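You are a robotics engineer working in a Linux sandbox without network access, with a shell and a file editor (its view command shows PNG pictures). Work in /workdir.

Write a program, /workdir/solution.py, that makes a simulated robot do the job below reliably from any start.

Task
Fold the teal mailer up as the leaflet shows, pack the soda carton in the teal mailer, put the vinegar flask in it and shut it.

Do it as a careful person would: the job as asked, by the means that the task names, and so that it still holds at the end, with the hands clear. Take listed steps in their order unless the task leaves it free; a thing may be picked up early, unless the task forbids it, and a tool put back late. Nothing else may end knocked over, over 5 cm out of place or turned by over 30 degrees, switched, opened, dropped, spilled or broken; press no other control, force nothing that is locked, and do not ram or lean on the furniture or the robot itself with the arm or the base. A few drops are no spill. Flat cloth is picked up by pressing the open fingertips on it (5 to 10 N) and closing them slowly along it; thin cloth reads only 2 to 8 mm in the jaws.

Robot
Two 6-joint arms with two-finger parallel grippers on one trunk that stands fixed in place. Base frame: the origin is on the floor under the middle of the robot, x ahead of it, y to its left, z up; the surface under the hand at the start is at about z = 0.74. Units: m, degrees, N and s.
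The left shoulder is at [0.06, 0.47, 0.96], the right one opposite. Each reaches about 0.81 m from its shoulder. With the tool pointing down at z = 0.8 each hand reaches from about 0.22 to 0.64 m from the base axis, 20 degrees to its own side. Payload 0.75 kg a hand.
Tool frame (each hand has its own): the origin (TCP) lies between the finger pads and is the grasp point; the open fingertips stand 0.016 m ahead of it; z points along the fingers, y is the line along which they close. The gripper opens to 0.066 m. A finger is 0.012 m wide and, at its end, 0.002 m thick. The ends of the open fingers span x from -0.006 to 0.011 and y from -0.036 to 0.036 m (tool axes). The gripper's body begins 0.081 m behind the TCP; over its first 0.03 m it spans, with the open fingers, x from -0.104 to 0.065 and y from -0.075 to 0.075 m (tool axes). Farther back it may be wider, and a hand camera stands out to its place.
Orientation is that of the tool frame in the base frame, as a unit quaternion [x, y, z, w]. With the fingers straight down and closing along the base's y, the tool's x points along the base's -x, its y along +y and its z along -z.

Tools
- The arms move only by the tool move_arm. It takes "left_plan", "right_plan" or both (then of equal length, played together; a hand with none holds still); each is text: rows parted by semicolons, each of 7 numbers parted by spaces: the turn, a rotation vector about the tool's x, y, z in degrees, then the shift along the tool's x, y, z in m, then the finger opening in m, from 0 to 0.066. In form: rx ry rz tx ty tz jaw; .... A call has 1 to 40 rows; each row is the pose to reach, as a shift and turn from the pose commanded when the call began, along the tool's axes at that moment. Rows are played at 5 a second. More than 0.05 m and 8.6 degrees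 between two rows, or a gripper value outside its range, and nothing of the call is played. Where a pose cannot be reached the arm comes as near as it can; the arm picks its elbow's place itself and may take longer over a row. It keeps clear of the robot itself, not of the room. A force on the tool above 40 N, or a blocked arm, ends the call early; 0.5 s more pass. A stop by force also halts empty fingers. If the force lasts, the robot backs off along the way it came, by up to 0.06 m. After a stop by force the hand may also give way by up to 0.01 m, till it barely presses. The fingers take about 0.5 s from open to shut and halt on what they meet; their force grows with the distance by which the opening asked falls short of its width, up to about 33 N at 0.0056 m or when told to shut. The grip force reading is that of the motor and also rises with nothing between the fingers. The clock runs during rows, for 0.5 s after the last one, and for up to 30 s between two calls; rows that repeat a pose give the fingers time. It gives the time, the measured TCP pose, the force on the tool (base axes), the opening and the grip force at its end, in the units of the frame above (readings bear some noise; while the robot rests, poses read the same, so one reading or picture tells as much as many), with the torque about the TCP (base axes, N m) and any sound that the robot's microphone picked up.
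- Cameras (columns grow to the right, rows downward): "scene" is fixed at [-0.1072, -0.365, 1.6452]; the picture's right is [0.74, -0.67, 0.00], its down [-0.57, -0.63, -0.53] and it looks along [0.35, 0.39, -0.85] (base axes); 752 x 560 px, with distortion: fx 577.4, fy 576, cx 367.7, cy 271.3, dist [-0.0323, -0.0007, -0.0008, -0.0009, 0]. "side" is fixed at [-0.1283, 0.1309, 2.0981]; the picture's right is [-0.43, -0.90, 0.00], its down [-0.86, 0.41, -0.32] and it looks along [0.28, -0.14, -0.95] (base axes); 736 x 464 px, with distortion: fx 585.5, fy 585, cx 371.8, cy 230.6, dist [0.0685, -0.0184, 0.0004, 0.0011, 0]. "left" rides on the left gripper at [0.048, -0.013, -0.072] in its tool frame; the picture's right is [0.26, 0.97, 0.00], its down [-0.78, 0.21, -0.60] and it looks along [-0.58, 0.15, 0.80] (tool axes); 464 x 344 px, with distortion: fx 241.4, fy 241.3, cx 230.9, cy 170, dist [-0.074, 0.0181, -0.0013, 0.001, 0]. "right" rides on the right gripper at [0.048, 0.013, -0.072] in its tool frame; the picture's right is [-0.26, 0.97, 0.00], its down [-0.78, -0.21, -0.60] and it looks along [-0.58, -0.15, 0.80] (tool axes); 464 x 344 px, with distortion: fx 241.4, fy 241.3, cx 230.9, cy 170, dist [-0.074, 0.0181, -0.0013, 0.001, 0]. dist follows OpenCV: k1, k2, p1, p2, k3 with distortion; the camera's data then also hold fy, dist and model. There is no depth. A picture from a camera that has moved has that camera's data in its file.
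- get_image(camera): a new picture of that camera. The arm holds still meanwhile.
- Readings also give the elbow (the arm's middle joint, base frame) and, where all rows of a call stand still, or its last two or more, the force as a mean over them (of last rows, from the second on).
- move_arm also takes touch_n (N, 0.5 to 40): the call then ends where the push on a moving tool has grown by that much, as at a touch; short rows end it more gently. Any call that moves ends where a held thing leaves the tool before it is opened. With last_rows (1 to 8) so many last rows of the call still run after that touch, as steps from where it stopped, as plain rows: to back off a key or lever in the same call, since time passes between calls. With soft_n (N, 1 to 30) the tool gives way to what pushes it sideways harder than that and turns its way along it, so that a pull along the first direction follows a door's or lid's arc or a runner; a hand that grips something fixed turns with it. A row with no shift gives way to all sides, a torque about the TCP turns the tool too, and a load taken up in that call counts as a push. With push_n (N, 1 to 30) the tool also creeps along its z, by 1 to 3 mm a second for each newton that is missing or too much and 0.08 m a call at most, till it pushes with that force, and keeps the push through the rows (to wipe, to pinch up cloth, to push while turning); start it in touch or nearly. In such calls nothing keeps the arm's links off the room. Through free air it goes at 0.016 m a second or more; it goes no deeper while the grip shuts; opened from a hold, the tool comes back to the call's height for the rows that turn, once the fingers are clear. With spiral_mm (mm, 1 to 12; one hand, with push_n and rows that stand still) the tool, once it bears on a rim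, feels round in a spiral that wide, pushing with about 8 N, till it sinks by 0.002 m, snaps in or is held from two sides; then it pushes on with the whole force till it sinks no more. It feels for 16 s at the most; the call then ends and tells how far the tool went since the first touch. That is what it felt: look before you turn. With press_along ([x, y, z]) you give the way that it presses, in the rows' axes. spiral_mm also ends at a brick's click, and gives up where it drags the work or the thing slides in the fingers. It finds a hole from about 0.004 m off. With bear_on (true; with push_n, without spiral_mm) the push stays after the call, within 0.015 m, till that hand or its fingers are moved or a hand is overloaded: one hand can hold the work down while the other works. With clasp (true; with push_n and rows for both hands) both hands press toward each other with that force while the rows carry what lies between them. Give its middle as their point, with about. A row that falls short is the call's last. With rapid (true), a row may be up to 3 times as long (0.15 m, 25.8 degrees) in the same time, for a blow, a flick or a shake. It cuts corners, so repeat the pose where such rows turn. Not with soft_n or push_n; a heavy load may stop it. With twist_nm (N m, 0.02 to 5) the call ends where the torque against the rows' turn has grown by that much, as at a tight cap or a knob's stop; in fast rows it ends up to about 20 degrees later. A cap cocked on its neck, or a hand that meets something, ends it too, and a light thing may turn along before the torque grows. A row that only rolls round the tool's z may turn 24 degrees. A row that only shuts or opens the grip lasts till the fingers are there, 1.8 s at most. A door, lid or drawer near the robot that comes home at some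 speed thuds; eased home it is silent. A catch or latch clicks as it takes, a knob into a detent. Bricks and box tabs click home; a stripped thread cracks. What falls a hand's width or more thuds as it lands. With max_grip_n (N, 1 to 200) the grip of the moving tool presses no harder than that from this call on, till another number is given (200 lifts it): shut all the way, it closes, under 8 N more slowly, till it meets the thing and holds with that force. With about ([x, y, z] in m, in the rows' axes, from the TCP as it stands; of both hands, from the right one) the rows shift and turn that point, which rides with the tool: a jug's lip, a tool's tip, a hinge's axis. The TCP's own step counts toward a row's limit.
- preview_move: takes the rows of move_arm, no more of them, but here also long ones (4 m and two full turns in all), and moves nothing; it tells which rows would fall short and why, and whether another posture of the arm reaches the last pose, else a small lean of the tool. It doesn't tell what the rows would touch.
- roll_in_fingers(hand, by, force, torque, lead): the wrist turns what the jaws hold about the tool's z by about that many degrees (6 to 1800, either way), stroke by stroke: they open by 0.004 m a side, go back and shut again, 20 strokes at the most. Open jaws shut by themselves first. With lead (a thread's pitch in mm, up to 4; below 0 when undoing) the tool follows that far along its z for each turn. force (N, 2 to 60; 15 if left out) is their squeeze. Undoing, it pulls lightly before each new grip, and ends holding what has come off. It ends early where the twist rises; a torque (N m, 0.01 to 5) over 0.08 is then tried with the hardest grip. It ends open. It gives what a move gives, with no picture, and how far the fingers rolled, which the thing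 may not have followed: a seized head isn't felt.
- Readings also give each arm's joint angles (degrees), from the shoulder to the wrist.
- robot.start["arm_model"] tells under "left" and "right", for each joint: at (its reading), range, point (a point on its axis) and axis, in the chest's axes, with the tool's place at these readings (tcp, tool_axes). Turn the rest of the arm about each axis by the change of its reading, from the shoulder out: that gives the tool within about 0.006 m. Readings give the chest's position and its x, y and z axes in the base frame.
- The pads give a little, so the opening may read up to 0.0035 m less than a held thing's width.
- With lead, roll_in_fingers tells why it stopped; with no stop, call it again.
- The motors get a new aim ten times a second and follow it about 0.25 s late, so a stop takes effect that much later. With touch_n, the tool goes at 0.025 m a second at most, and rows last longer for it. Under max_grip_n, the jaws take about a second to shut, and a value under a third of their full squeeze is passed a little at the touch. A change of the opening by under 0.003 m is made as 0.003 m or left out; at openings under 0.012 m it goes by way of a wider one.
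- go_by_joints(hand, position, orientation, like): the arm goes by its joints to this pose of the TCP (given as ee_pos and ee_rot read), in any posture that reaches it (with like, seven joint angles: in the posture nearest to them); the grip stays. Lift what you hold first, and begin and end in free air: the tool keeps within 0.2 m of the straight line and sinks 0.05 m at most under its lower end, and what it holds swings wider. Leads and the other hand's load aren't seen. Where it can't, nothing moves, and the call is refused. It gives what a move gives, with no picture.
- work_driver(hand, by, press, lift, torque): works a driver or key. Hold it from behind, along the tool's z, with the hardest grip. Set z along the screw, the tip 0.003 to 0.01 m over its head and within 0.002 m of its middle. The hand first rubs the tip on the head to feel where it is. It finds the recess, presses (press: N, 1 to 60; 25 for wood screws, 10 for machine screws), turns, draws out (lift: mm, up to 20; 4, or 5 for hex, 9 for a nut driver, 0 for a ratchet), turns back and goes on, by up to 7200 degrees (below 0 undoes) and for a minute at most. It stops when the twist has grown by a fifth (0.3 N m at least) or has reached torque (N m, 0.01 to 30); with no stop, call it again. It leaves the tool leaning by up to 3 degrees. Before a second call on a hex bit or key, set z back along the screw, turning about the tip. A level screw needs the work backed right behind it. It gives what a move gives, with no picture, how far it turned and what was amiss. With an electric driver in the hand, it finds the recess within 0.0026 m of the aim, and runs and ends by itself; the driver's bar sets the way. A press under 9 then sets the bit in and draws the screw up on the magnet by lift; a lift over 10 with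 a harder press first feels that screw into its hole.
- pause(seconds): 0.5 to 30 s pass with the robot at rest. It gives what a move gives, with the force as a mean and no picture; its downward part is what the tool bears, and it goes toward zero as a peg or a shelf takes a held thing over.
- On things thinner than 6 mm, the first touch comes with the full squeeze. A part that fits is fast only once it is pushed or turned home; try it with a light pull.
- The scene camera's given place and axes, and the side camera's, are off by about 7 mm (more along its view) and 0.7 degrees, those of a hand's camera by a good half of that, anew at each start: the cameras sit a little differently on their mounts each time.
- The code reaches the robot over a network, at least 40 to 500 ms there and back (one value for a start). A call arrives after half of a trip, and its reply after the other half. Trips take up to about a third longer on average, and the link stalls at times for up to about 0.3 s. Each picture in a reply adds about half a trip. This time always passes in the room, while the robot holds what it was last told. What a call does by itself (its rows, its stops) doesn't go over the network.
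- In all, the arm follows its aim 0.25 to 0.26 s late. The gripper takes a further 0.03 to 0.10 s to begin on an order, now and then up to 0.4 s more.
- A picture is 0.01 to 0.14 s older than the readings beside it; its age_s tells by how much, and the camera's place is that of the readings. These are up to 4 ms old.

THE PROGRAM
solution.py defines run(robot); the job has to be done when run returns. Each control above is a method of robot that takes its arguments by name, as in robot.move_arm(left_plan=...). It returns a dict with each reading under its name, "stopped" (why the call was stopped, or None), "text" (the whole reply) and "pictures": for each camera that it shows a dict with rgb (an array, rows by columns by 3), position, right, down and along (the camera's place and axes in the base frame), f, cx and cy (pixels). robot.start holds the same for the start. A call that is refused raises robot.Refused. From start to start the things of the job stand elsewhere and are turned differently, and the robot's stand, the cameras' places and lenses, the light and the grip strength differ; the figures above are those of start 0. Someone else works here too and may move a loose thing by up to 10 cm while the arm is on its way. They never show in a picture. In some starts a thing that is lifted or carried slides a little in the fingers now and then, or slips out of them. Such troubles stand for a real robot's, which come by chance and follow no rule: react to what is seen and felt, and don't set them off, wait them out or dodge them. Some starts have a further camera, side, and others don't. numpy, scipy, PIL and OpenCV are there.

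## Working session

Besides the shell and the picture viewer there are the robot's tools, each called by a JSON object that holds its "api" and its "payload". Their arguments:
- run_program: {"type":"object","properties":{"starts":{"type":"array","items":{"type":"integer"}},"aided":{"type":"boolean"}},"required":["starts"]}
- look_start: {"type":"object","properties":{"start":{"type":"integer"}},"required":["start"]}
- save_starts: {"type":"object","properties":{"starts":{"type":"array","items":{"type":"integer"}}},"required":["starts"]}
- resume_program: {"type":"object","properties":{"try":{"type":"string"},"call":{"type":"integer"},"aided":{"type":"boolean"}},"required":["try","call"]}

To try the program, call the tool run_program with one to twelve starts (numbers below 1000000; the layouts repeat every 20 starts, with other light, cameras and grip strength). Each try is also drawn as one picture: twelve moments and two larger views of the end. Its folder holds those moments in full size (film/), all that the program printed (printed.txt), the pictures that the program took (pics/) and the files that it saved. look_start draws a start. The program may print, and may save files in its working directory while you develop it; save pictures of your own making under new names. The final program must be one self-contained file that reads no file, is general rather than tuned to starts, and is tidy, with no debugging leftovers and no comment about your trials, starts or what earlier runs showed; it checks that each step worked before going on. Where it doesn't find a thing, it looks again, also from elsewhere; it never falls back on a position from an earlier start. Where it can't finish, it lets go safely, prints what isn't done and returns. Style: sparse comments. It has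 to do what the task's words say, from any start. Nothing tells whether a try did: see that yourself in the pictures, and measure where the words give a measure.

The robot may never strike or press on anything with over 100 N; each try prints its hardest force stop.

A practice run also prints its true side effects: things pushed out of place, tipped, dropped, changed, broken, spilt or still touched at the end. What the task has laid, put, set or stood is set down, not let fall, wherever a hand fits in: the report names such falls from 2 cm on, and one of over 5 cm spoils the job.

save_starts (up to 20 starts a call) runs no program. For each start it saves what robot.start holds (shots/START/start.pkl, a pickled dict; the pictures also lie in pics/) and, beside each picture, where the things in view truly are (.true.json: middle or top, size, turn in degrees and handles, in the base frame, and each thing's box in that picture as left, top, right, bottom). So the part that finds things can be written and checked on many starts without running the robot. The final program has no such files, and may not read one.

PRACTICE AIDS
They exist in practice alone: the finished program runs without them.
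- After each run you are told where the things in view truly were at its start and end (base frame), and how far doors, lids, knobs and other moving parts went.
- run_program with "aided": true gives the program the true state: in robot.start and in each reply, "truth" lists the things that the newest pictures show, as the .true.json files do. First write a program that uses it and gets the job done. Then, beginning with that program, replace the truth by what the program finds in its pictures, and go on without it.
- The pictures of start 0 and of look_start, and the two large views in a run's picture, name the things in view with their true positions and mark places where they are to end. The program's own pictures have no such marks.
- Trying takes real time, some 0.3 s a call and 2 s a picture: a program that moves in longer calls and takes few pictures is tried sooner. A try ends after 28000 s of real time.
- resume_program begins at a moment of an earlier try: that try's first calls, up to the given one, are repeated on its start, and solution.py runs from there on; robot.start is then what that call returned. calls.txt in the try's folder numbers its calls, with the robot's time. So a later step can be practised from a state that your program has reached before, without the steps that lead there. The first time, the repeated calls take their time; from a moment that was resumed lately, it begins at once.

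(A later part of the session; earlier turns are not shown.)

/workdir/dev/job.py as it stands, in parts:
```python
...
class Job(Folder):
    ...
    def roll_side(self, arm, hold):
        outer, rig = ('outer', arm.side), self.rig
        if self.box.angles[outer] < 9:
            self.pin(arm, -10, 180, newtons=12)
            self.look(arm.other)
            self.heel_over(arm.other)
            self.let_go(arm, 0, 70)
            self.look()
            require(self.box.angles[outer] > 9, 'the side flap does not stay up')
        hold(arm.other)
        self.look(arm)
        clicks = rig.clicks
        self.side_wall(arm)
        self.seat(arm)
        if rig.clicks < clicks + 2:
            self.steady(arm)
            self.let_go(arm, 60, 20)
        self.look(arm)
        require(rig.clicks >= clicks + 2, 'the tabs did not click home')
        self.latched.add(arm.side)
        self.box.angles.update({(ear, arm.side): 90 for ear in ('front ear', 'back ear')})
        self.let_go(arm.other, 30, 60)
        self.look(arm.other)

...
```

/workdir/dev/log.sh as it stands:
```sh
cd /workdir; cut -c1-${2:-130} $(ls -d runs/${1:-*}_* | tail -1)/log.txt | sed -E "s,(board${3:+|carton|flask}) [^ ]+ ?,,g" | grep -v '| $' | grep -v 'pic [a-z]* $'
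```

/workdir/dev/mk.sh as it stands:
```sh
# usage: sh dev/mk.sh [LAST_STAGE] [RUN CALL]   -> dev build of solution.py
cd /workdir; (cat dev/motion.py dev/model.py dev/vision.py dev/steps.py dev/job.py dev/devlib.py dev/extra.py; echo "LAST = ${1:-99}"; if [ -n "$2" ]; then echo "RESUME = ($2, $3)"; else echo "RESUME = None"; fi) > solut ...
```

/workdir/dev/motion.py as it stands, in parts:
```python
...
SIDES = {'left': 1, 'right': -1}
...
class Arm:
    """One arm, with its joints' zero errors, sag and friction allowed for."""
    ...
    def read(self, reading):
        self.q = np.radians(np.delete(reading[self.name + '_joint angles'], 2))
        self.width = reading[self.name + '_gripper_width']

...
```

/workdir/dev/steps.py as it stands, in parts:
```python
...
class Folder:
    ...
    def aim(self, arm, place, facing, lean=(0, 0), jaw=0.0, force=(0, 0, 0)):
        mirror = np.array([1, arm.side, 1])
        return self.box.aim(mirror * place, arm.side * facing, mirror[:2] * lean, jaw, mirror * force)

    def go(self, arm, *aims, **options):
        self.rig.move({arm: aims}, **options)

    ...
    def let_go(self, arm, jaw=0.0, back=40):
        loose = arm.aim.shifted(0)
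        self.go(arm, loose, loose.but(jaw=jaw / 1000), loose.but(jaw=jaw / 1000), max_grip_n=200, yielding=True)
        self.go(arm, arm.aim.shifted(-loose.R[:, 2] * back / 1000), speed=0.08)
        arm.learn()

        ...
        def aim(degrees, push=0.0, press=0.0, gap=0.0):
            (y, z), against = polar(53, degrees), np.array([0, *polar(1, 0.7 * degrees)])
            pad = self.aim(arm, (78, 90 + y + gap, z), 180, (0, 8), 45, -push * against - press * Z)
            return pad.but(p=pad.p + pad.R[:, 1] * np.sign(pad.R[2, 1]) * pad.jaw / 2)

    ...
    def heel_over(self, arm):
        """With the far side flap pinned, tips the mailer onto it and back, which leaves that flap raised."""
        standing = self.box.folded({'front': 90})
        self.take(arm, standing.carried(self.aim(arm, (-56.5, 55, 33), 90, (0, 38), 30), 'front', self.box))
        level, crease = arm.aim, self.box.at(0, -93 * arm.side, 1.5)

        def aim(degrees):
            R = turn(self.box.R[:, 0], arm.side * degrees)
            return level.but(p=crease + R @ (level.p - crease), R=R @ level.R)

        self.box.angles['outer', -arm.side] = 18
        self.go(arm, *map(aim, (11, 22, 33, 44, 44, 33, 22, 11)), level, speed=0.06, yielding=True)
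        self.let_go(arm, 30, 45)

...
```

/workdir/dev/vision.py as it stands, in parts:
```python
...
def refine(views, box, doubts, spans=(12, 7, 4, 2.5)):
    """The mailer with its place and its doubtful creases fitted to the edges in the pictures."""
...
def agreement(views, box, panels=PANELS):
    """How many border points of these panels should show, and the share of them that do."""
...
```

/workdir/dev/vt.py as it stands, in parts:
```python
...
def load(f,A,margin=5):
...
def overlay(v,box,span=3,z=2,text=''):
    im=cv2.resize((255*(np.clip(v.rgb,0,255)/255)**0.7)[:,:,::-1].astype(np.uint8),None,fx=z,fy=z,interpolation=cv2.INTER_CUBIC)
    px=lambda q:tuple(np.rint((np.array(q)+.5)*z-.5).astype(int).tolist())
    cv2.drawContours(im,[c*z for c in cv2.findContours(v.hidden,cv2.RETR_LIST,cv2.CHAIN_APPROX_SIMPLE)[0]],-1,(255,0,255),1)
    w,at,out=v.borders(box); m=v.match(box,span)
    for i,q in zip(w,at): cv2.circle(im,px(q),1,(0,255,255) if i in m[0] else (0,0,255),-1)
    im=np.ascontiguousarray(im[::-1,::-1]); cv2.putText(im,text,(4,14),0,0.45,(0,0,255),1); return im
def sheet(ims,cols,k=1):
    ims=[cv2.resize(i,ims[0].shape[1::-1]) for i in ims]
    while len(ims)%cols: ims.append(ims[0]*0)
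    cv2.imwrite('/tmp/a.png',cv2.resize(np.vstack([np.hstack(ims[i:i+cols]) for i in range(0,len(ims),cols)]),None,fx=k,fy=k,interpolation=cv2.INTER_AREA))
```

{"api": "resume_program", "payload": {"try": "045_start2", "call": 75, "aided": true}}

```text
start 2: the program ran to its end; ended at 422 s after 135 calls; force stops 0; side effects: none; picture: runs/047_start2/film.png
truly, at the start (base frame, m): teal mailer middle [0.342, -0.02, 0.75], turned -90.0 degrees; soda carton middle [0.39, 0.328, 0.764], turned -5.0 degrees; teal mailer inside top [0.346, -0.02, 0.752], turned -90.0 degrees; vinegar flask middle [0.429, -0.343, 0.761], turned -8.0 degrees; teal mailer right wall top middle [0.342, -0.176, 0.75], turned to -0.0 degrees (shut 90.0, open 0.0); teal mailer right inner wall middle [0.342, -0.208, 0.75], turned to -0.0 degrees (shut 90.0, open 0.0); teal mailer right outer wall middle [0.342, -0.143, 0.75], turned to 0.0 degrees (shut 90.0, open 0.0); teal mailer right back ear middle [0.427, -0.135, 0.75], turned to 0.0 degrees (shut 90.0, open 0.0); teal mailer right front ear middle [0.257, -0.135, 0.75], turned to -0.0 degrees (shut 90.0, open 0.0); teal mailer left wall top middle [0.342, 0.136, 0.75], turned to -0.0 degrees (shut 90.0, open 0.0); teal mailer left inner wall middle [0.342, 0.168, 0.75], turned to -0.0 degrees (shut 90.0, open 0.0); teal mailer right lid wing middle [0.513, -0.124, 0.75], turned to 0.0 degrees (shut 90.0, open 0.0); teal mailer left outer wall middle [0.342, 0.103, 0.75], turned to 0.0 degrees (shut 90.0, open 0.0); teal mailer left front ear middle [0.257, 0.095, 0.75], turned to -0.0 degrees (shut 90.0, open 0.0); teal mailer back wall middle [0.428, -0.02, 0.75], turned to -0.0 degrees (shut 90.0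, open 0.0); cleaning kit board middle [0.42, -0.02, 0.744], turned -90.0 degrees
truly, at the end (base frame, m): teal mailer middle [0.367, 0.004, 0.75], turned -89.0 degrees; soda carton middle [0.39, 0.328, 0.764], turned -5.0 degrees; teal mailer inside top [0.371, 0.004, 0.752], turned -89.0 degrees; vinegar flask middle [0.429, -0.343, 0.761], turned -8.0 degrees; teal mailer right front ear middle [0.307, -0.112, 0.778], turned to -7.4 degrees (shut 90.0, open 0.0); teal mailer left inner wall middle [0.364, 0.191, 0.762], turned to 0.2 degrees (shut 90.0, open 0.0); teal mailer right inner wall middle [0.371, -0.184, 0.75], turned to -0.0 degrees (shut 90.0, open 0.0); teal mailer left wall top middle [0.365, 0.159, 0.758], turned to -0.3 degrees (shut 90.0, open 0.0); teal mailer left front ear middle [0.332, 0.094, 0.781], turned to 87.3 degrees (shut 90.0, open 0.0); teal mailer right wall top middle [0.37, -0.152, 0.751], turned to -0.0 degrees (shut 90.0, open 0.0); teal mailer right outer wall middle [0.37, -0.119, 0.75], turned to 0.0 degrees (shut 90.0, open 0.0); teal mailer left outer wall middle [0.365, 0.126, 0.754], turned to 7.2 degrees (shut 90.0, open 0.0); teal mailer right back ear middle [0.437, -0.087, 0.786], turned to 85.3 degrees (shut 90.0, open 0.0); teal mailer left back ear middle [0.433, 0.096, 0.786], turned to 86.8 degrees (shut 90.0, open 0.0); teal mailer right lid wing middle [0.524, -0.097, 0.81], turned to 0.1 degrees (shut 90.0, open 0.0); teal mailer left lid wing middle [0.52, 0.11, 0.81], turned to 0.0 degrees (shut 90.0, open 0.0)
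truly, parts that move: teal mailer right wall top turns from 90 (shut) to 0 (open) degrees: -0 at the start, -0 to -0 on the way, -0 at the end; teal mailer right inner wall turns from 90 (shut) to 0 (open) degrees: -0 at the start, -0 to -0 on the way, -0 at the end; teal mailer right outer wall turns from 90 (shut) to 0 (open) degrees: 0 at the start, 0 to 0.2 on the way, 0 at the end; teal mailer right back ear turns from 90 (shut) to 0 (open) degrees: 0 at the start, 0 to 167.9 on the way, 85.3 at the end; teal mailer right front ear turns from 90 (shut) to 0 (open) degrees: -0 at the start, -19.8 to 0.2 on the way, -7.4 at the end; teal mailer left wall top turns from 90 (shut) to 0 (open) degrees: -0 at the start, -0.4 to -0 on the way, -0.3 at the end; teal mailer left inner wall turns from 90 (shut) to 0 (open) degrees: -0 at the start, -0 to 0.4 on the way, 0.2 at the end; teal mailer right lid wing turns from 90 (shut) to 0 (open) degrees: 0 at the start, 0 to 0.1 on the way, 0.1 at the end
Trying to roll in the left wall: the side flap does not stay up.
Trying to roll in the left wall: the side flap does not stay up.
Trying to roll in the left wall: the side flap does not stay up.
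Trying to roll in the left wall: the side flap does not stay up.
Not done: roll in the left wall, fold the right front ear, roll in the right wall, pack the soda carton, put the vinegar flask in, fold the left wing, fold the
```

```bash
cd /workdir; sh dev/log.sh '*' 130 1 | awk '$1<=146 || $1=="=="' | head -75
```

```text
== 4 raise the back and front walls after call 75 t 153.7
76 reach r 96,-94,67 e 0,-2,-2 F 0,1,2 w 29.0/0 | Rbe 85 box 343,-21,0.0
78 grip r 82,-91,24 e 0,-1,0 F -5,-5,5 w 2.0/23 | Rbe 86 box 343,-22,-0.5
79 reach l 96,92,67 e -1,4,-4 F -17,14,1 w 29.0/0 | Rbe 87 Lbe 88
82 crank l 53,91,35 e 0,-2,2 F 6,-9,-5 w 2.0/23 | Rbe 88 BACK 54 tilt 1 box 370,-3,-2.0
83 crank l 40,91,31 e 2,-2,1 F 1,-2,4 w 2.0/23 | BACK 77 tilt 0 box 370,-2,0.5
85 crank l 53,91,35 e 1,0,3 F -1,1,-5 w 2.0/23 | Rbe 86 BACK 54 tilt 1 box 368,-0,0.0
86 crank l 64,91,35 e 2,1,2 F -7,8,1 w 2.0/23 | BACK 35 box 351,0,0.0
87 let_go l 64,91,35 e 0,0,1 F -6,6,1 w 30.0/0 | box 348,-0,0.0
88 let_go l 48,92,87 e 2,0,2 F 7,-10,-3 w 30.0/0 | box 348,0,0.0
89 look l -20,170,115 e 0,-2,1 F 5,-7,-1 w 66.0/0 | Rbe 87 box 349,0,0.0
90 LOOK l 346,-1,-0.1 err -2.5,-1.5,-0.0 ag 300 0.81 BACK 32(35) 1s
91 crank r 79,-90,26 e 0,-1,0 F -11,-11,1 w 2.0/23 | tilt 31 box 355,1,-0.5
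92 reach l -88,45,114 e -1,-1,-1 F -1,3,1 w 66.0/0 | Rbe 86 FRONT 1 tilt 32 box 355,1,0.0
94 take_front l -63,45,71 e 4,0,2 F 0,3,4 w 3.0/23 | FRONT 26 BACK 30 tilt 27 box 352,2,0.0
95 let_go r 79,-90,26 e 0,0,0 F -8,-7,3 w 30.0/0 | Rbe 85
97 reach r 0,-190,140 e -1,0,0 F 7,7,-1 w 64.0/0 | box 351,2,0.0
98 crank l -58,45,31 e 1,0,3 F -6,10,3 w 2.6/24 | FRONT 78 tilt 5 box 370,2,0.0
99 crank l -41,45,27 e -2,-1,3 F -11,12,4 w 2.3/23 | FRONT 114 tilt 3 box 370,1,0.0
100 crank l -64,45,30 e -1,-1,1 F 5,-11,0 w 2.0/23 | FRONT 71 BACK 31 box 361,2,0.0
101 let_go l -64,45,30 e 0,1,1 F 5,-10,-4 w 39.9/0 | FRONT 57 tilt 0 box 365,2,0.0
102 let_go l -76,45,74 e -1,2,0 F 2,1,-6 w 39.9/0 | box 364,2,0.0
105 LOOK lr 362,2,0.0 err -2.4,-0.0,-0.2 ag 520 0.98 FRONT 57(57) BACK 31(31) 2s
== 5 fold the front wall and its left ear after call 105 t 211.9
109 LOOK l 362,1,0.1 err -2.3,-0.4,-0.1 ag 181 0.99 0s
111 front_wall l -53,64,45 e -1,-1,0 F -9,8,2 w 0.0/16 | FRONT 104
112 front_wall l -22,64,32 e -4,-1,1 F -14,7,10 w 0.0/16 | Lfe -10 FRONT 141 Rfe -10
114 front_wall l -96,64,71 e -1,0,0 F 5,-9,-4 w 0.0/16 | Lfe -8 FRONT 85 Rfe -8 box 365,2,0.0
116 LOOK l 362,1,-0.1 err -2.4,-0.5,-0.0 ag 208 0.90 FRONT 85(85) Lfe -8(-8) Rfe 0(-8) 1s
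118 front_ear l -43,85,30 e -2,1,-2 F -7,7,3 w 55.4/0 | Lfe 71 FRONT 92
119 front_ear l -47,64,30 e 2,1,1 F -5,7,3 w 27.7/0 | Lfe 141 FRONT 88
120 front_ear l -56,64,30 e 2,-1,0 F 7,-8,-4 w 8.3/1 | Lfe 171 FRONT 87
121 front_ear l -39,86,75 e 0,0,-1 F -1,0,-6 w 61.4/0 | Lfe 88 FRONT 85
123 LOOK l 362,2,-0.1 err -2.3,-0.4,0.0 ag 213 0.92 FRONT 86(85) Lfe 87(88) Rfe 0(-8) 1s
125 let_go r 22,-61,78 e 2,-1,0 F 7,7,-4 w 0.0/18 | box 364,2,0.0
== 6 roll in the left wall after call 125 t 268.1
127 pin l -10,180,3 e 1,0,1 F 1,1,16 w 0.0/18 | box 364,1,0.0
129 LOOK r 362,2,-0.3 err -2.1,1.3,-0.2 ag 256 0.92 Rfe 0(-8) 0s
132 grip r -59,-55,33 e 0,1,1 F -6,-8,4 w 2.0/22 | FRONT 86 box 365,1,0.0
133 heel_over r -59,-55,33 e 0,0,0 F 1,3,4 w 2.0/22 | FRONT 84 Lfe 87 Lbe 87
134 let_go r -59,-55,33 e -1,-1,-1 F 1,2,3 w 30.0/0 | FRONT 85
137 let_go l -11,208,67 e 0,-1,0 F 7,-5,-4 w 0.0/18 | Lo 7 box 365,2,0.0
140 LOOK lr 362,1,0.0 err -2.1,-0.5,-0.1 ag 542 0.91 Lo 7(7) Rfe 0(-8) 1s
== 6 roll in the left wall after call 147 t 308.3
== 6 roll in the left wall after call 169 t 346.9
== 6 roll in the left wall after call 191 t 385.3
```

```bash
cd /workdir; python3 - <<'E'
s=open('dev/steps.py').read()
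s=s.replace("""        self.go(arm, *map(aim, (11, 22, 33, 44, 44, 33, 22, 11)), level, speed=0.06, yielding=True)
""","""        self.go(arm, *map(aim, (11, 22, 33, 44, 44, 32, 20)), speed=0.06, yielding=True)
        self.let_go(arm.other, 0, 80)
        self.go(arm, aim(10), level, speed=0.06, yielding=True)
""")
open('dev/steps.py','w').write(s)
s=open('dev/job.py').read()
s=s.replace("""            self.let_go(arm, 0, 70)
""","")
open('dev/job.py','w').write(s)
E
sh dev/mk.sh 99 47 125; tail -2 runs/047_start2/calls.txt; head -2 runs/047_start2/calls.txt
```

```text
209 420.7 s move_arm
210 422.1 s move_arm
1 4.3 s move_arm
2 4.3 s get_image
```

{"api": "resume_program", "payload": {"try": "047_start2", "call": 125, "aided": true}}

```text
start 2: the program ran to its end; ended at 872 s after 239 calls; force stops 0; side effects: none; picture: runs/048_start2/film.png
truly, at the start (base frame, m): teal mailer middle [0.342, -0.02, 0.75], turned -90.0 degrees; soda carton middle [0.39, 0.328, 0.764], turned -5.0 degrees; teal mailer inside top [0.346, -0.02, 0.752], turned -90.0 degrees; vinegar flask middle [0.429, -0.343, 0.761], turned -8.0 degrees; teal mailer right wall top middle [0.342, -0.176, 0.75], turned to -0.0 degrees (shut 90.0, open 0.0); teal mailer right inner wall middle [0.342, -0.208, 0.75], turned to -0.0 degrees (shut 90.0, open 0.0); teal mailer right outer wall middle [0.342, -0.143, 0.75], turned to 0.0 degrees (shut 90.0, open 0.0); teal mailer right back ear middle [0.427, -0.135, 0.75], turned to 0.0 degrees (shut 90.0, open 0.0); teal mailer right front ear middle [0.257, -0.135, 0.75], turned to -0.0 degrees (shut 90.0, open 0.0); teal mailer left wall top middle [0.342, 0.136, 0.75], turned to -0.0 degrees (shut 90.0, open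 0.0); teal mailer left inner wall middle [0.342, 0.168, 0.75], turned to -0.0 degrees (shut 90.0, open 0.0); teal mailer right lid wing middle [0.513, -0.124, 0.75], turned to 0.0 degrees (shut 90.0, open 0.0); teal mailer left outer wall middle [0.342, 0.103, 0.75], turned to 0.0 degrees (shut 90.0, open 0.0); teal mailer left front ear middle [0.257, 0.095, 0.75], turned to -0.0 degrees (shut 90.0, open 0.0); teal mailer back wall middle [0.428, -0.02, 0.75], turned to -0.0 degrees (shut 90.0, open 0.0); cleaning kit board middle [0.42, -0.02, 0.744], turned -90.0 degrees
truly, at the end (base frame, m): teal mailer middle [0.368, 0.024, 0.75], turned -93.0 degrees; soda carton middle [0.373, 0.057, 0.767], turned 177.0 degrees; teal mailer inside top [0.372, 0.024, 0.752], turned -93.0 degrees; vinegar flask middle [0.367, -0.012, 0.764], turned 177.0 degrees; teal mailer right wall top middle [0.363, -0.066, 0.81], turned to 81.7 degrees (shut 90.0, open 0.0); teal mailer left wall top middle [0.372, 0.114, 0.81], turned to 86.6 degrees (shut 90.0, open 0.0); teal mailer right outer wall middle [0.363, -0.069, 0.78], turned to 89.6 degrees (shut 90.0, open 0.0); teal mailer right front ear middle [0.331, -0.064, 0.779], turned to 89.5 degrees (shut 90.0, open 0.0); teal mailer right inner wall middle [0.363, -0.062, 0.781], turned to 97.5 degrees (shut 90.0, open 0.0); teal mailer right lid wing middle [0.364, -0.057, 0.786], turned to 93.6 degrees (shut 90.0, open 0.0); teal mailer left outer wall middle [0.372, 0.117, 0.78], turned to 89.5 degrees (shut 90.0, open 0.0); teal mailer left front ear middle [0.34, 0.116, 0.779], turned to 89.5 degrees (shut 90.0, open 0.0); teal mailer left lid wing middle [0.372, 0.106, 0.786], turned to 90.5 degrees (shut 90.0, open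 0.0); teal mailer left inner wall middle [0.372, 0.11, 0.781], turned to 92.7 degrees (shut 90.0, open 0.0); teal mailer right back ear middle [0.394, -0.068, 0.778], turned to 89.5 degrees (shut 90.0, open 0.0); teal mailer left back ear middle [0.403, 0.112, 0.778], turned to 89.5 degrees (shut 90.0, open 0.0)
truly, parts that move: teal mailer right wall top turns from 90 (shut) to 0 (open) degrees: -0 at the start, -0.1 to 98.1 on the way, 81.7 at the end; teal mailer right inner wall turns from 90 (shut) to 0 (open) degrees: -0 at the start, -0 to 110.5 on the way, 97.5 at the end; teal mailer right outer wall turns from 90 (shut) to 0 (open) degrees: 0 at the start, -0.2 to 90.8 on the way, 89.6 at the end; teal mailer right back ear turns from 90 (shut) to 0 (open) degrees: 0 at the start, 0 to 108.8 on the way, 89.5 at the end; teal mailer right front ear turns from 90 (shut) to 0 (open) degrees: -0 at the start, -19.8 to 172 on the way, 89.5 at the end; teal mailer left wall top turns from 90 (shut) to 0 (open) degrees: -0 at the start, -0.2 to 98 on the way, 86.6 at the end; teal mailer left inner wall turns from 90 (shut) to 0 (open) degrees: -0 at the start, -0 to 109.7 on the way, 92.7 at the end; teal mailer right lid wing turns from 90 (shut) to 0 (open) degrees: 0 at the start, 0 to 172 on the way, 93.6 at the end
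Trying to roll in the right wall: the tabs did not click home.
Trying to shut the mailer: the mailer does not look as it should.
The mailer is folded, packed and shut.
```

```bash
cd /workdir; sh dev/log.sh '*' 130 1 | head -60
```

```text
== 6 roll in the left wall after call 125 t 268.1
126 reach l -10,180,18 e 0,0,1 F 2,-2,4 w 0.0/18 | Rbe 85 Lfe 88 BACK 31 Rfe -8 Lbe 88 FRONT 85 
127 pin l -10,180,3 e 0,0,1 F -1,1,14 w 0.0/18 | box 364,1,0.0
129 LOOK r 363,3,-0.3 err -1.7,1.5,-0.2 ag 256 0.91 Rfe 0(-8) 0s
132 grip r -59,-55,33 e 1,1,1 F -2,-6,7 w 2.0/23 | FRONT 86 box 365,1,0.0
133 heel_over r -59,-35,82 e 0,-1,-1 F 4,9,-2 w 2.0/23 | Lo 20 Lfe 87 Lbe 87 tilt 20 box 365,9,0.0
134 let_go l -11,179,3 e 1,0,1 F -1,1,9 w 0.0/18 | Lo 19 tilt 19
135 let_go l -11,212,76 e 1,0,0 F 7,-5,-5 w 0.0/19 | FRONT 85 box 366,9,0.0
136 heel_over r -59,-55,33 e -2,0,2 F 2,2,4 w 2.0/24 | Ro 1 Lo 17 tilt 1 box 363,5,0.5
137 let_go r -59,-55,33 e -2,0,1 F 0,1,3 w 30.0/0 | Lo 16 tilt 0 box 364,1,0.0
138 let_go r -62,-83,68 e -1,0,0 F 4,6,-6 w 30.0/0 | box 364,2,0.0
141 LOOK lr 362,1,-0.2 err -2.3,-0.6,0.0 ag 535 0.91 Lo 16(16) Rfe 0(-8) 1s
144 grip r 51,-95,34 e -3,-1,-1 F -1,-1,0 w 2.0/23 | Rbe 80 box 364,1,-0.5
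145 crank r 26,-90,16 e 2,1,2 F 1,2,5 w 2.0/22 | Rbe 90 Ro 0 BACK 85 tilt 2 box 365,2,0.0
146 bear r 26,-90,16 e 1,-1,-3 F 1,0,10 w 2.0/23 | BACK 87 tilt 0 box 366,1,-0.5
147 look l -20,170,115 e -1,3,-1 F 3,0,-4 w 66.0/0 | Rbe 89
148 LOOK l 364,1,-0.7 err -2.3,-0.6,0.0 ag 229 0.94 BACK 87(87) Lo 16(16) Rfe 0(-8) Rbe 92(89) 1s
151 side_wall l -12,83,99 e 0,1,-2 F -7,10,2 w 0.0/18 | Rbe 92 Li 6 Lt 8 Lo 90 Lfe 90 Lbe 90 BACK 88 box 361,-2,1.5
152 side_wall l -12,81,33 e 1,-2,1 F -5,8,4 w 35.0/1 | Lt 97 Rbe 93 Lo 88 Li 46 Lfe 89 Lbe 89 Ro 1 BACK 89 box 361,-3,2.5
154 side_wall l -12,84,12 e -1,-6,2 F -4,6,4 w 27.4/1 | Li 62 Lo 89 Lfe 90 Lt 98 FRONT 86
155 seat l -12,90,12 e 0,-3,3 F 3,-7,-2 w 8.6/19 | Lo 90 Li 110 Lt 70 Lbe 90 BACK 90 box 361,-3,2.0
156 seat l -12,90,12 e -3,-1,-3 F 1,-3,2 w 9.2/3 | Li 107 Rbe 91 Lt 73 box 361,0,1.0
157 let_go l -12,90,12 e -3,1,-3 F 3,-5,-5 w 24.4/0 | Li 102 Lt 78
158 let_go l -17,90,77 e -2,0,-3 F 0,2,-5 w 24.4/0 | Li 101
159 reach l -6,101,100 e 0,-2,1 F 8,-6,-5 w 57.1/0 | Rbe 89 Lt 80 Lw -2 Li 100 box 364,2,-1.0
161 steady l -5,87,64 e 0,-1,3 F -6,7,22 w 60.1/0 | Lt 84 Li 96 Lfe 91 Lbe 91 box 365,2,-1.5
161   !! heard : click, click
162 let_go l -5,87,64 e 0,-2,4 F -6,7,6 w 60.1/0 | Li 95 BACK 91
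163 let_go l -5,101,78 e 0,-2,0 F 7,-6,-5 w 60.1/0 | Lfe 90 Lbe 90
164 look l -20,170,115 e 1,1,0 F 6,-4,-4 w 66.0/0 | Rfe -7 FRONT 88
165 LOOK l 362,1,-1.4 err -2.4,-0.5,0.0 ag 140 0.99 BACK 90(91) Lfe 87(90) Lbe 86(90) Lo 89(90) Lt 23(84) Li 98(95) Rfe 0(-7) Rbe 
166 let_go r 27,-89,16 e -3,0,-5 F 0,-2,1 w 30.0/0 | Rbe 86
167 let_go r -3,-90,68 e 2,1,-1 F 5,8,-5 w 30.0/0 | LID -2
169 LOOK r 363,3,-1.9 err -1.5,1.5,-0.5 ag 266 0.68 BACK 91(91) Lt 23(84) Li 98(95) Rfe 0(-7) 2s
== 7 fold the right front ear after call 169 t 376.6
172 grip l -15,90,35 e 0,-1,1 F 0,1,4 w 8.6/23 | Li 96 BACK 90 box 364,2,-1.5
173 bear l -15,90,35 e 0,-1,1 F -5,5,9 w 8.6/22 | box 365,2,-1.5
174 reach r 25,-50,130 e 1,1,2 F -5,-9,0 w 0.0/16 | LID -1
175 lean_lid r 95,-50,121 e -7,7,2 F -9,-11,2 w 0.0/16 | LID -19 BACK 84 box 366,2,-0.5
176 lean_lid r 25,-50,130 e 0,1,2 F 6,11,-2 w 0.0/16 | LID -5 BACK 86
178 LOOK r 366,4,-1.4 err -0.3,2.1,-1.0 ag 259 0.71 Lt 23(84) Rfe 0(-7) 1s
179 reach r -89,-97,30 e 0,1,1 F 2,2,4 w 66.0/0 | Ro 0
180 front_ear r -43,-85,30 e -3,-2,-1 F -7,-7,3 w 54.8/0 | Rfe 71 Rbe 85 FRONT 91 box 368,3,0.5
181 front_ear r -47,-64,30 e 2,-2,-1 F -5,-9,2 w 28.1/1 | Rfe 144
182 front_ear r -56,-64,30 e 3,-1,0 F 8,7,-6 w 9.2/1 | Rfe 172 box 369,3,0.5
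183 front_ear r -39,-86,75 e 0,0,-1 F 0,0,-5 w 62.4/0 | Rfe 89 box 368,3,0.5
185 LOOK r 367,5,-0.3 err -1.2,1.7,-0.6 ag 285 0.76 Lt 23(84) Rfe 86(89) 1s
186 let_go l -17,88,35 e 2,1,-1 F 0,0,2 w 29.7/0 | Li 95
== 8 roll in the right wall after call 187 t 419.6
191 LOOK l 367,3,0.5 err -1.8,-0.8,0.1 ag 141 0.99 Lt 23(84) Li 98(95) 0s
193 take l -56,55,33 e 1,-5,8 F -4,5,8 w 30.4/0 | Lt 87 Li 92
194 grip l -56,55,33 e 0,-6,6 F -3,5,8 w 2.0/22 | BACK 87
195 heel_over l -56,35,82 e 0,-2,-1 F 6,-11,-4 w 2.0/23 | Ro 17 Rfe 88 tilt 17 box 368,-7,0.5
196 let_go r -12,-177,3 e 0,0,1 F -2,-2,8 w 0.0/18 | Ri 1 Ro 16 box 368,-5,0.5
197 let_go r -12,-210,76 e 0,0,-1 F 6,4,-5 w 0.0/18 | box 368,-4,0.5
198 heel_over l -56,55,33 e 1,-5,7 F 0,-1,10 w 2.0/23 | tilt 1 box 370,1,0.5
199 let_go l -56,55,33 e 1,-3,2 F 0,-2,6 w 30.0/0 | Ro 15 tilt 0 box 371,9,0.5
200 let_go l -55,83,68 e 2,0,1 F 6,-6,-5 w 30.0/0 | Lw -1 Ro 14 box 369,16,-1.5
201 look l -20,170,115 e 0,0,0 F 6,-5,-3 w 66.0/0 | box 370,16,-2.0
203 LOOK lr 367,16,-2.3 err -2.3,-0.4,-0.2 ag 523 0.84 Lt 23(87) Li 98(92) Rfe 91(88) Ro 15(14) 1s
```

```bash
cd /workdir; sh dev/log.sh '*' 150 | tail -n +62 | awk '$1>=205 || $1=="==" || $1=="Trying"' | grep -v "reach \|look [lr]" | head -95
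```

```text
209 LOOK r 368,17,-2.6 err -1.4,1.6,-0.5 ag 293 0.77 Lt 23(87) Li 98(93) Ro 15(14) 1s
212 side_wall r -12,-83,99 e 3,-3,-1 F -6,-9,1 w 0.0/16 | Ri 7 Rt 9 Ro 90 Rfe 90 Rbe 90 box 370,17,-2.0
213 side_wall r -12,-81,33 e 4,4,12 F -4,-9,11 w 35.3/2 | Rt 71 Ri 51 Ro 91 Rfe 103 Rbe 109
215 side_wall r -12,-84,12 e 2,1,4 F -4,-9,6 w 25.7/2 | Ri 62 Ro 89 Rfe 90 Rt 98 Rbe 89
216 seat r -12,-89,12 e 2,2,5 F 4,7,-2 w 13.9/18 | Ri 102 Ro 90 Rt 72 Rbe 90
217 seat r -12,-89,12 e 0,-2,-1 F 0,0,3 w 14.9/1 | Ri 109 Rt 69
222 steady r -5,-87,64 e -1,0,2 F -5,-6,21 w 60.1/1 | Rt 69 Ri 109
223 let_go r -5,-87,64 e 1,-1,2 F -4,-7,7 w 60.1/1 | box 370,18,-1.5
224 let_go r -5,-101,78 e 1,2,2 F 5,6,-6 w 59.4/0 | Rt 70 Ri 108 box 371,18,-2.0
226 LOOK r 369,18,-2.2 err -1.8,0.8,-0.5 ag 172 0.87 Lt 23(87) Li 98(93) Rbe 83(90) Ro 88(90) Rt 40(70) Ri 39(108) 2s
Trying to roll in the right wall: the tabs did not click home.
227 let_go l -17,89,34 e -2,2,-5 F -1,1,2 w 28.4/0 | Li 92
228 let_go l -24,88,89 e -2,4,-10 F -1,2,-6 w 28.4/0 | box 371,17,-1.5
229 let_go r -22,-171,116 e 0,0,1 F 5,7,-4 w 65.3/0 | box 371,18,-1.5
233 LOOK lr 368,17,-2.0 err -2.5,-0.0,-0.3 ag 323 0.87 Lt 23(87) Li 98(92) Rbe 83(90) Ro 88(90) Rt 38(70) Ri 37(108) 3s
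== 8 roll in the right wall after call 233 t 524.6
235 take l -15,90,35 e -1,4,-6 F 0,0,3 w 35.0/0 | box 371,18,-1.5
236 grip l -15,90,35 e -1,4,-6 F -2,0,3 w 8.6/23 | Li 93 BACK 89 box 371,21,-2.0
239 LOOK r 369,22,-2.6 err -1.9,0.6,-0.5 ag 167 0.87 Lt 23(87) Li 98(93) Rbe 83(90) Ro 88(90) Rt 33(70) Ri 33(108) 2s
241 side_wall r -12,-212,9 e 0,0,0 F -4,-4,5 w 0.0/17 | Ri 107
246 seat r -12,-89,12 e -1,0,0 F 7,13,0 w 8.6/15 | Ri 110 Li 94 box 372,23,-2.0
247 seat r -12,-89,12 e -3,-1,-2 F -1,0,3 w 9.2/3 | Ri 106 Li 93 Rt 74 box 371,22,-2.5
248 let_go r -12,-89,12 e -3,-2,-1 F 5,8,-4 w 24.1/0 | Ri 104 Rt 75 box 371,21,-2.5
252 steady r -5,-87,64 e -1,1,2 F -5,-7,24 w 60.1/0 | Rt 81 Ri 98
252   !! heard : click, click
253 let_go r -5,-87,64 e 0,1,3 F -4,-7,8 w 60.1/0 | box 371,22,-2.5
254 let_go r -5,-101,78 e -2,0,-1 F 5,5,-7 w 60.1/0 | FRONT 90
256 LOOK r 370,23,-2.8 err -1.5,0.9,-0.5 ag 173 0.87 Lt 23(87) Li 98(93) Rbe 83(90) Ro 88(90) Rt 81(81) Ri -0(98) 2s
257 let_go l -17,84,35 e -1,5,-7 F -1,-1,2 w 29.7/0 | box 371,22,-2.0
260 LOOK l 369,21,-2.3 err -2.7,-0.5,-0.1 ag 224 0.77 Lt 23(87) Li 98(93) Ri -0(98) 0s
== 9 pack the soda carton after call 260 t 599.1
261 locate l -51,307,211 e 1,2,-1 F -8,4,-3 w 65.3/0 | TUCK -1
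267 grip l 9,307,8 e -1,4,-3 F -3,1,3 w 53.8/8 | carton 388,332,764/-5/0
268 pick l 9,307,20 e -1,5,-2 F 1,-1,-8 w 53.8/7 | carton 388,332,776/-5/0
269 pack l -10,200,22 e -2,2,-2 F 4,-4,-7 w 53.8/8 | carton 368,224,780/178/1
270 pack l 2,30,73 e -3,3,-6 F -7,11,0 w 53.8/9 | carton 372,54,824/178/1
271 set_down l 2,30,11 e -1,2,-2 F -2,-1,8 w 53.8/8 | carton 376,54,768/178/0 box 372,21,-2.0
272 set_down l 2,30,11 e -1,3,-5 F 0,0,3 w 61.1/0 | carton 374,56,768/177/0 box 370,24,-3.0
273 set_down l 2,30,81 e -1,1,-3 F -1,0,-6 w 61.1/0 | box 370,25,-3.5
276 LOOK lr 368,24,-3.6 err -2.7,-0.4,-0.3 ag 385 0.79 Lt 23(87) Li 98(93) Ri -0(98) 0s
== 10 put the vinegar flask in after call 276 t 631.0
277 locate r -15,-356,211 e 4,-1,1 F -8,-3,-2 w 66.0/0 | box 370,25,-3.0
284 pick r 84,-363,20 e 0,0,-2 F 6,1,-7 w 45.5/9 | flask 428,-344,772/-8/0
285 pack r -10,-200,22 e -1,-2,-1 F 5,5,-3 w 45.5/8 | flask 350,-178,776/176/0
286 pack r 2,-34,73 e -5,-1,-1 F -8,-12,-1 w 45.5/8 | flask 368,-12,828/177/0
287 set_down r 2,-34,11 e -5,-2,-1 F 1,0,4 w 45.5/8 | flask 368,-12,764/177/0 box 370,25,-3.0
288 set_down r 2,-34,11 e -5,-2,-2 F -1,-2,2 w 51.8/0 | box 369,23,-2.5
292 LOOK lr 367,23,-2.8 err -2.6,0.0,-0.3 ag 412 0.74 Lt 23(87) Li 98(93) Ri -0(98) 1s
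== 11 fold the left wing after call 292 t 664.4
295 grip r 71,-45,189 e -4,0,-3 F -1,-1,3 w 2.0/23 | LID -4
296 bear r 71,-45,189 e -4,0,-3 F -7,-7,5 w 2.0/23 | BACK 90
298 LOOK l 366,23,-2.5 err -3.1,-0.0,-0.0 ag 236 0.78 Lt 23(87) Li 98(93) Ri -0(98) 0s
300 wing l 49,76,125 e -1,0,-1 F -8,7,2 w 43.9/0 | Lw 112 TUCK -1 LID -6 carton 370,56,768/180/0 flask 368,-14,764/179/0 box 366,22,0.0
301 wing l 61,53,124 e 0,2,-3 F -10,6,2 w 8.9/0 | Lw 171 TUCK 0 carton 372,56,768/177/0 flask 368,-12,764/177/0 box 368,22,-2.5
302 wing l 47,139,125 e 3,1,0 F 10,-4,-4 w 47.5/0 | Lw 92 box 368,23,-2.5
307 LOOK lr 365,23,-2.5 err -3.1,0.1,-0.2 ag 396 0.82 Lw 92(92) Lt 23(87) Li 98(93) Ri -0(98) 2s
== 12 fold the right wing after call 307 t 700.3
310 grip l 69,45,189 e -1,-1,-3 F -4,4,2 w 2.0/23 | LID -5
311 bear l 69,45,189 e 0,-1,-3 F 4,-1,9 w 2.0/23 | TUCK -1 LID -6
313 LOOK r 367,23,-2.7 err -1.6,0.9,-0.5 ag 182 0.85 Lt 23(87) Li 98(93) Ri -0(98) 0s
315 wing r 49,-76,125 e -2,1,1 F -9,-8,2 w 44.2/0 | Rw 114 carton 372,58,768/174/0 flask 362,-10,764/174/0 box 362,26,-6.0
316 wing r 61,-53,124 e -3,0,1 F -10,-7,2 w 7.9/1 | Rw 172 TUCK 0 carton 372,56,768/177/0 flask 366,-12,764/176/0 box 368,22,-2.5
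317 wing r 47,-139,125 e -1,0,-1 F 8,4,-5 w 47.5/0 | Rw 94 box 367,23,-3.0
322 LOOK lr 364,23,-2.9 err -2.6,0.0,-0.0 ag 376 0.81 Lw 96(92) Lt 23(87) Li 98(93) Rw 96(94) Ri -0(98) 2s
== 13 shut the mailer after call 322 t 736.8
324 steady r -5,-87,64 e -1,1,3 F -7,-6,20 w 59.1/0 | flask 368,-12,764/176/0
327 grip l 69,45,189 e -2,0,-4 F -6,4,3 w 2.0/23 | TUCK -1 LID -5
328 crank l 72,45,168 e -1,-1,3 F 1,-2,7 w 2.0/23 | TUCK 94 Lw 91 LID -12 BACK 88 box 367,24,-3.0
330 crank l 59,45,183 e -1,-1,-2 F 1,-2,-1 w 2.0/23 | TUCK 49 Lw 90 LID -4 BACK 89
331 let_go l 59,45,183 e 1,0,1 F 1,-2,-4 w 30.0/0 | TUCK 48
334 tuck_in l -22,0,78 e 1,-1,0 F -1,1,4 w 58.4/3 | TUCK 106 Rw 107 LID 67 BACK 90 flask 368,-12,764/177/0
335 tuck_in l -60,0,52 e 2,1,1 F 0,3,18 w 61.7/2 | FRONT 89 TUCK 88 Rw 94 LID 92 box 367,24,-2.5
337 let_go l -60,0,52 e 3,2,0 F 0,4,8 w 59.7/2 | LID 91
339 let_go r -5,-87,64 e 1,2,3 F -4,-3,5 w 59.1/0 | carton 372,58,768/177/0
343 LOOK lr 364,24,-2.7 err -2.9,-0.2,-0.2 ag 413 0.50 LID 72(91) TUCK 80(88) Lw 96(90) Lt 23(87) Li 98(93) Rw 96(94) Ri -0(98) 6s
Trying to shut the mailer: the mailer does not look as it should.
350 LOOK lr 364,24,-2.7 err -2.9,-0.1,-0.2 ag 308 0.68 LID 86(91) TUCK 78(88) Lw 96(90) Lt 23(87) Li 98(93) Rw 96(94) Ri -0(98) 6s
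== 13 shut the mailer after call 350 t 815.3
352 steady r -5,-87,64 e 0,2,2 F -3,-4,18 w 59.1/0 | BACK 91
354 tuck_in l 18,0,167 e 2,3,4 F 11,-12,-1 w 44.9/0 | Rt 82 LID 92 carton 372,56,768/177/0 box 368,24,-3.0
364 LOOK lr 365,24,-2.9 err -3.0,0.1,-0.0 ag 322 0.68 LID 87(92) TUCK 18(88) Lw 96(90) Lt 23(87) Li 98(93) Rw 96(94) Ri -0(98) 6s
The mailer is folded, packed and shut.
```

View /workdir/runs/048_start2/film.png

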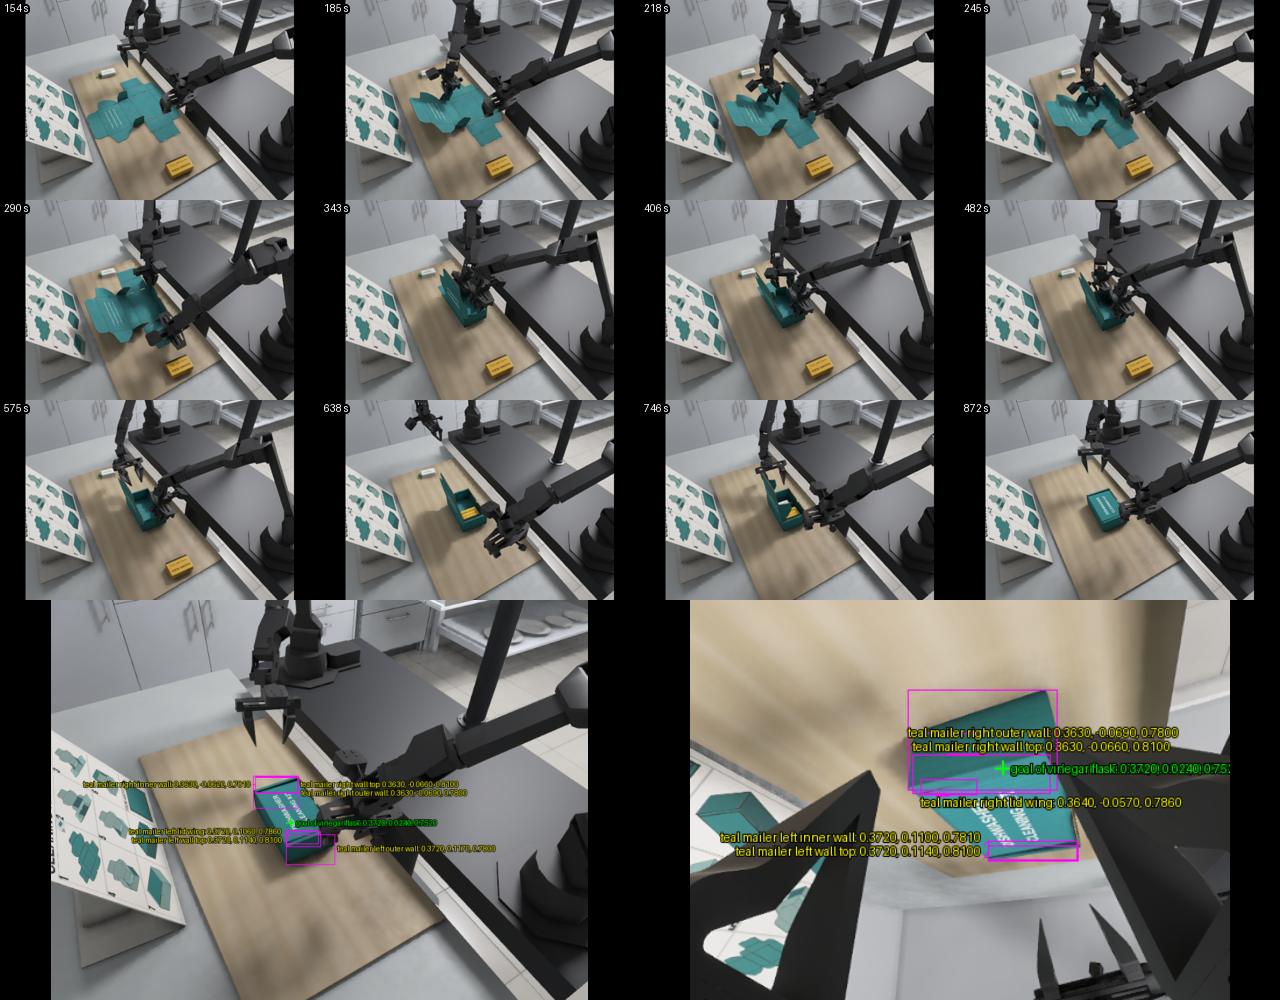

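```bash
cd /workdir; cat >> dev/vt.py <<'E'
def arms_of(f):
    st=pickle.load(open('/workdir/shots/9/start.pkl','rb')); A={n:Arm(n,st) for n in SIDES}
    for n,d in pickle.load(open(f,'rb'))['state']['arms'].items():
        A[n].zero,A[n].mount,A[n].camera=d['zero'],d['mount'],d['camera']
    return A
def pic(run,n,margin=5):
    R=glob.glob('/workdir/runs/%03d_*'%run)[0]
    return load(R+'/p%03d.pkl'%n,arms_of(sorted(glob.glob(R+'/p???.pkl'))[-1]),margin)
E
cat > /tmp/c.py <<'E'
exec(open('/workdir/dev/vt.py').read())
ims=[]
for ns in ((342,343),(291,292)):
    V=[pic(48,n) for n in ns]; b=V[-1][1]; V=[v for v,_ in V]; b=refine(V,b,{})
    for v in V: ims.append(overlay(v,b,3,2,'%d %.2f'%agreement([v],b))[:560,120:860])
sheet(ims,2,0.9)
E
python3 /tmp/c.py
```

```text
(no output)
```

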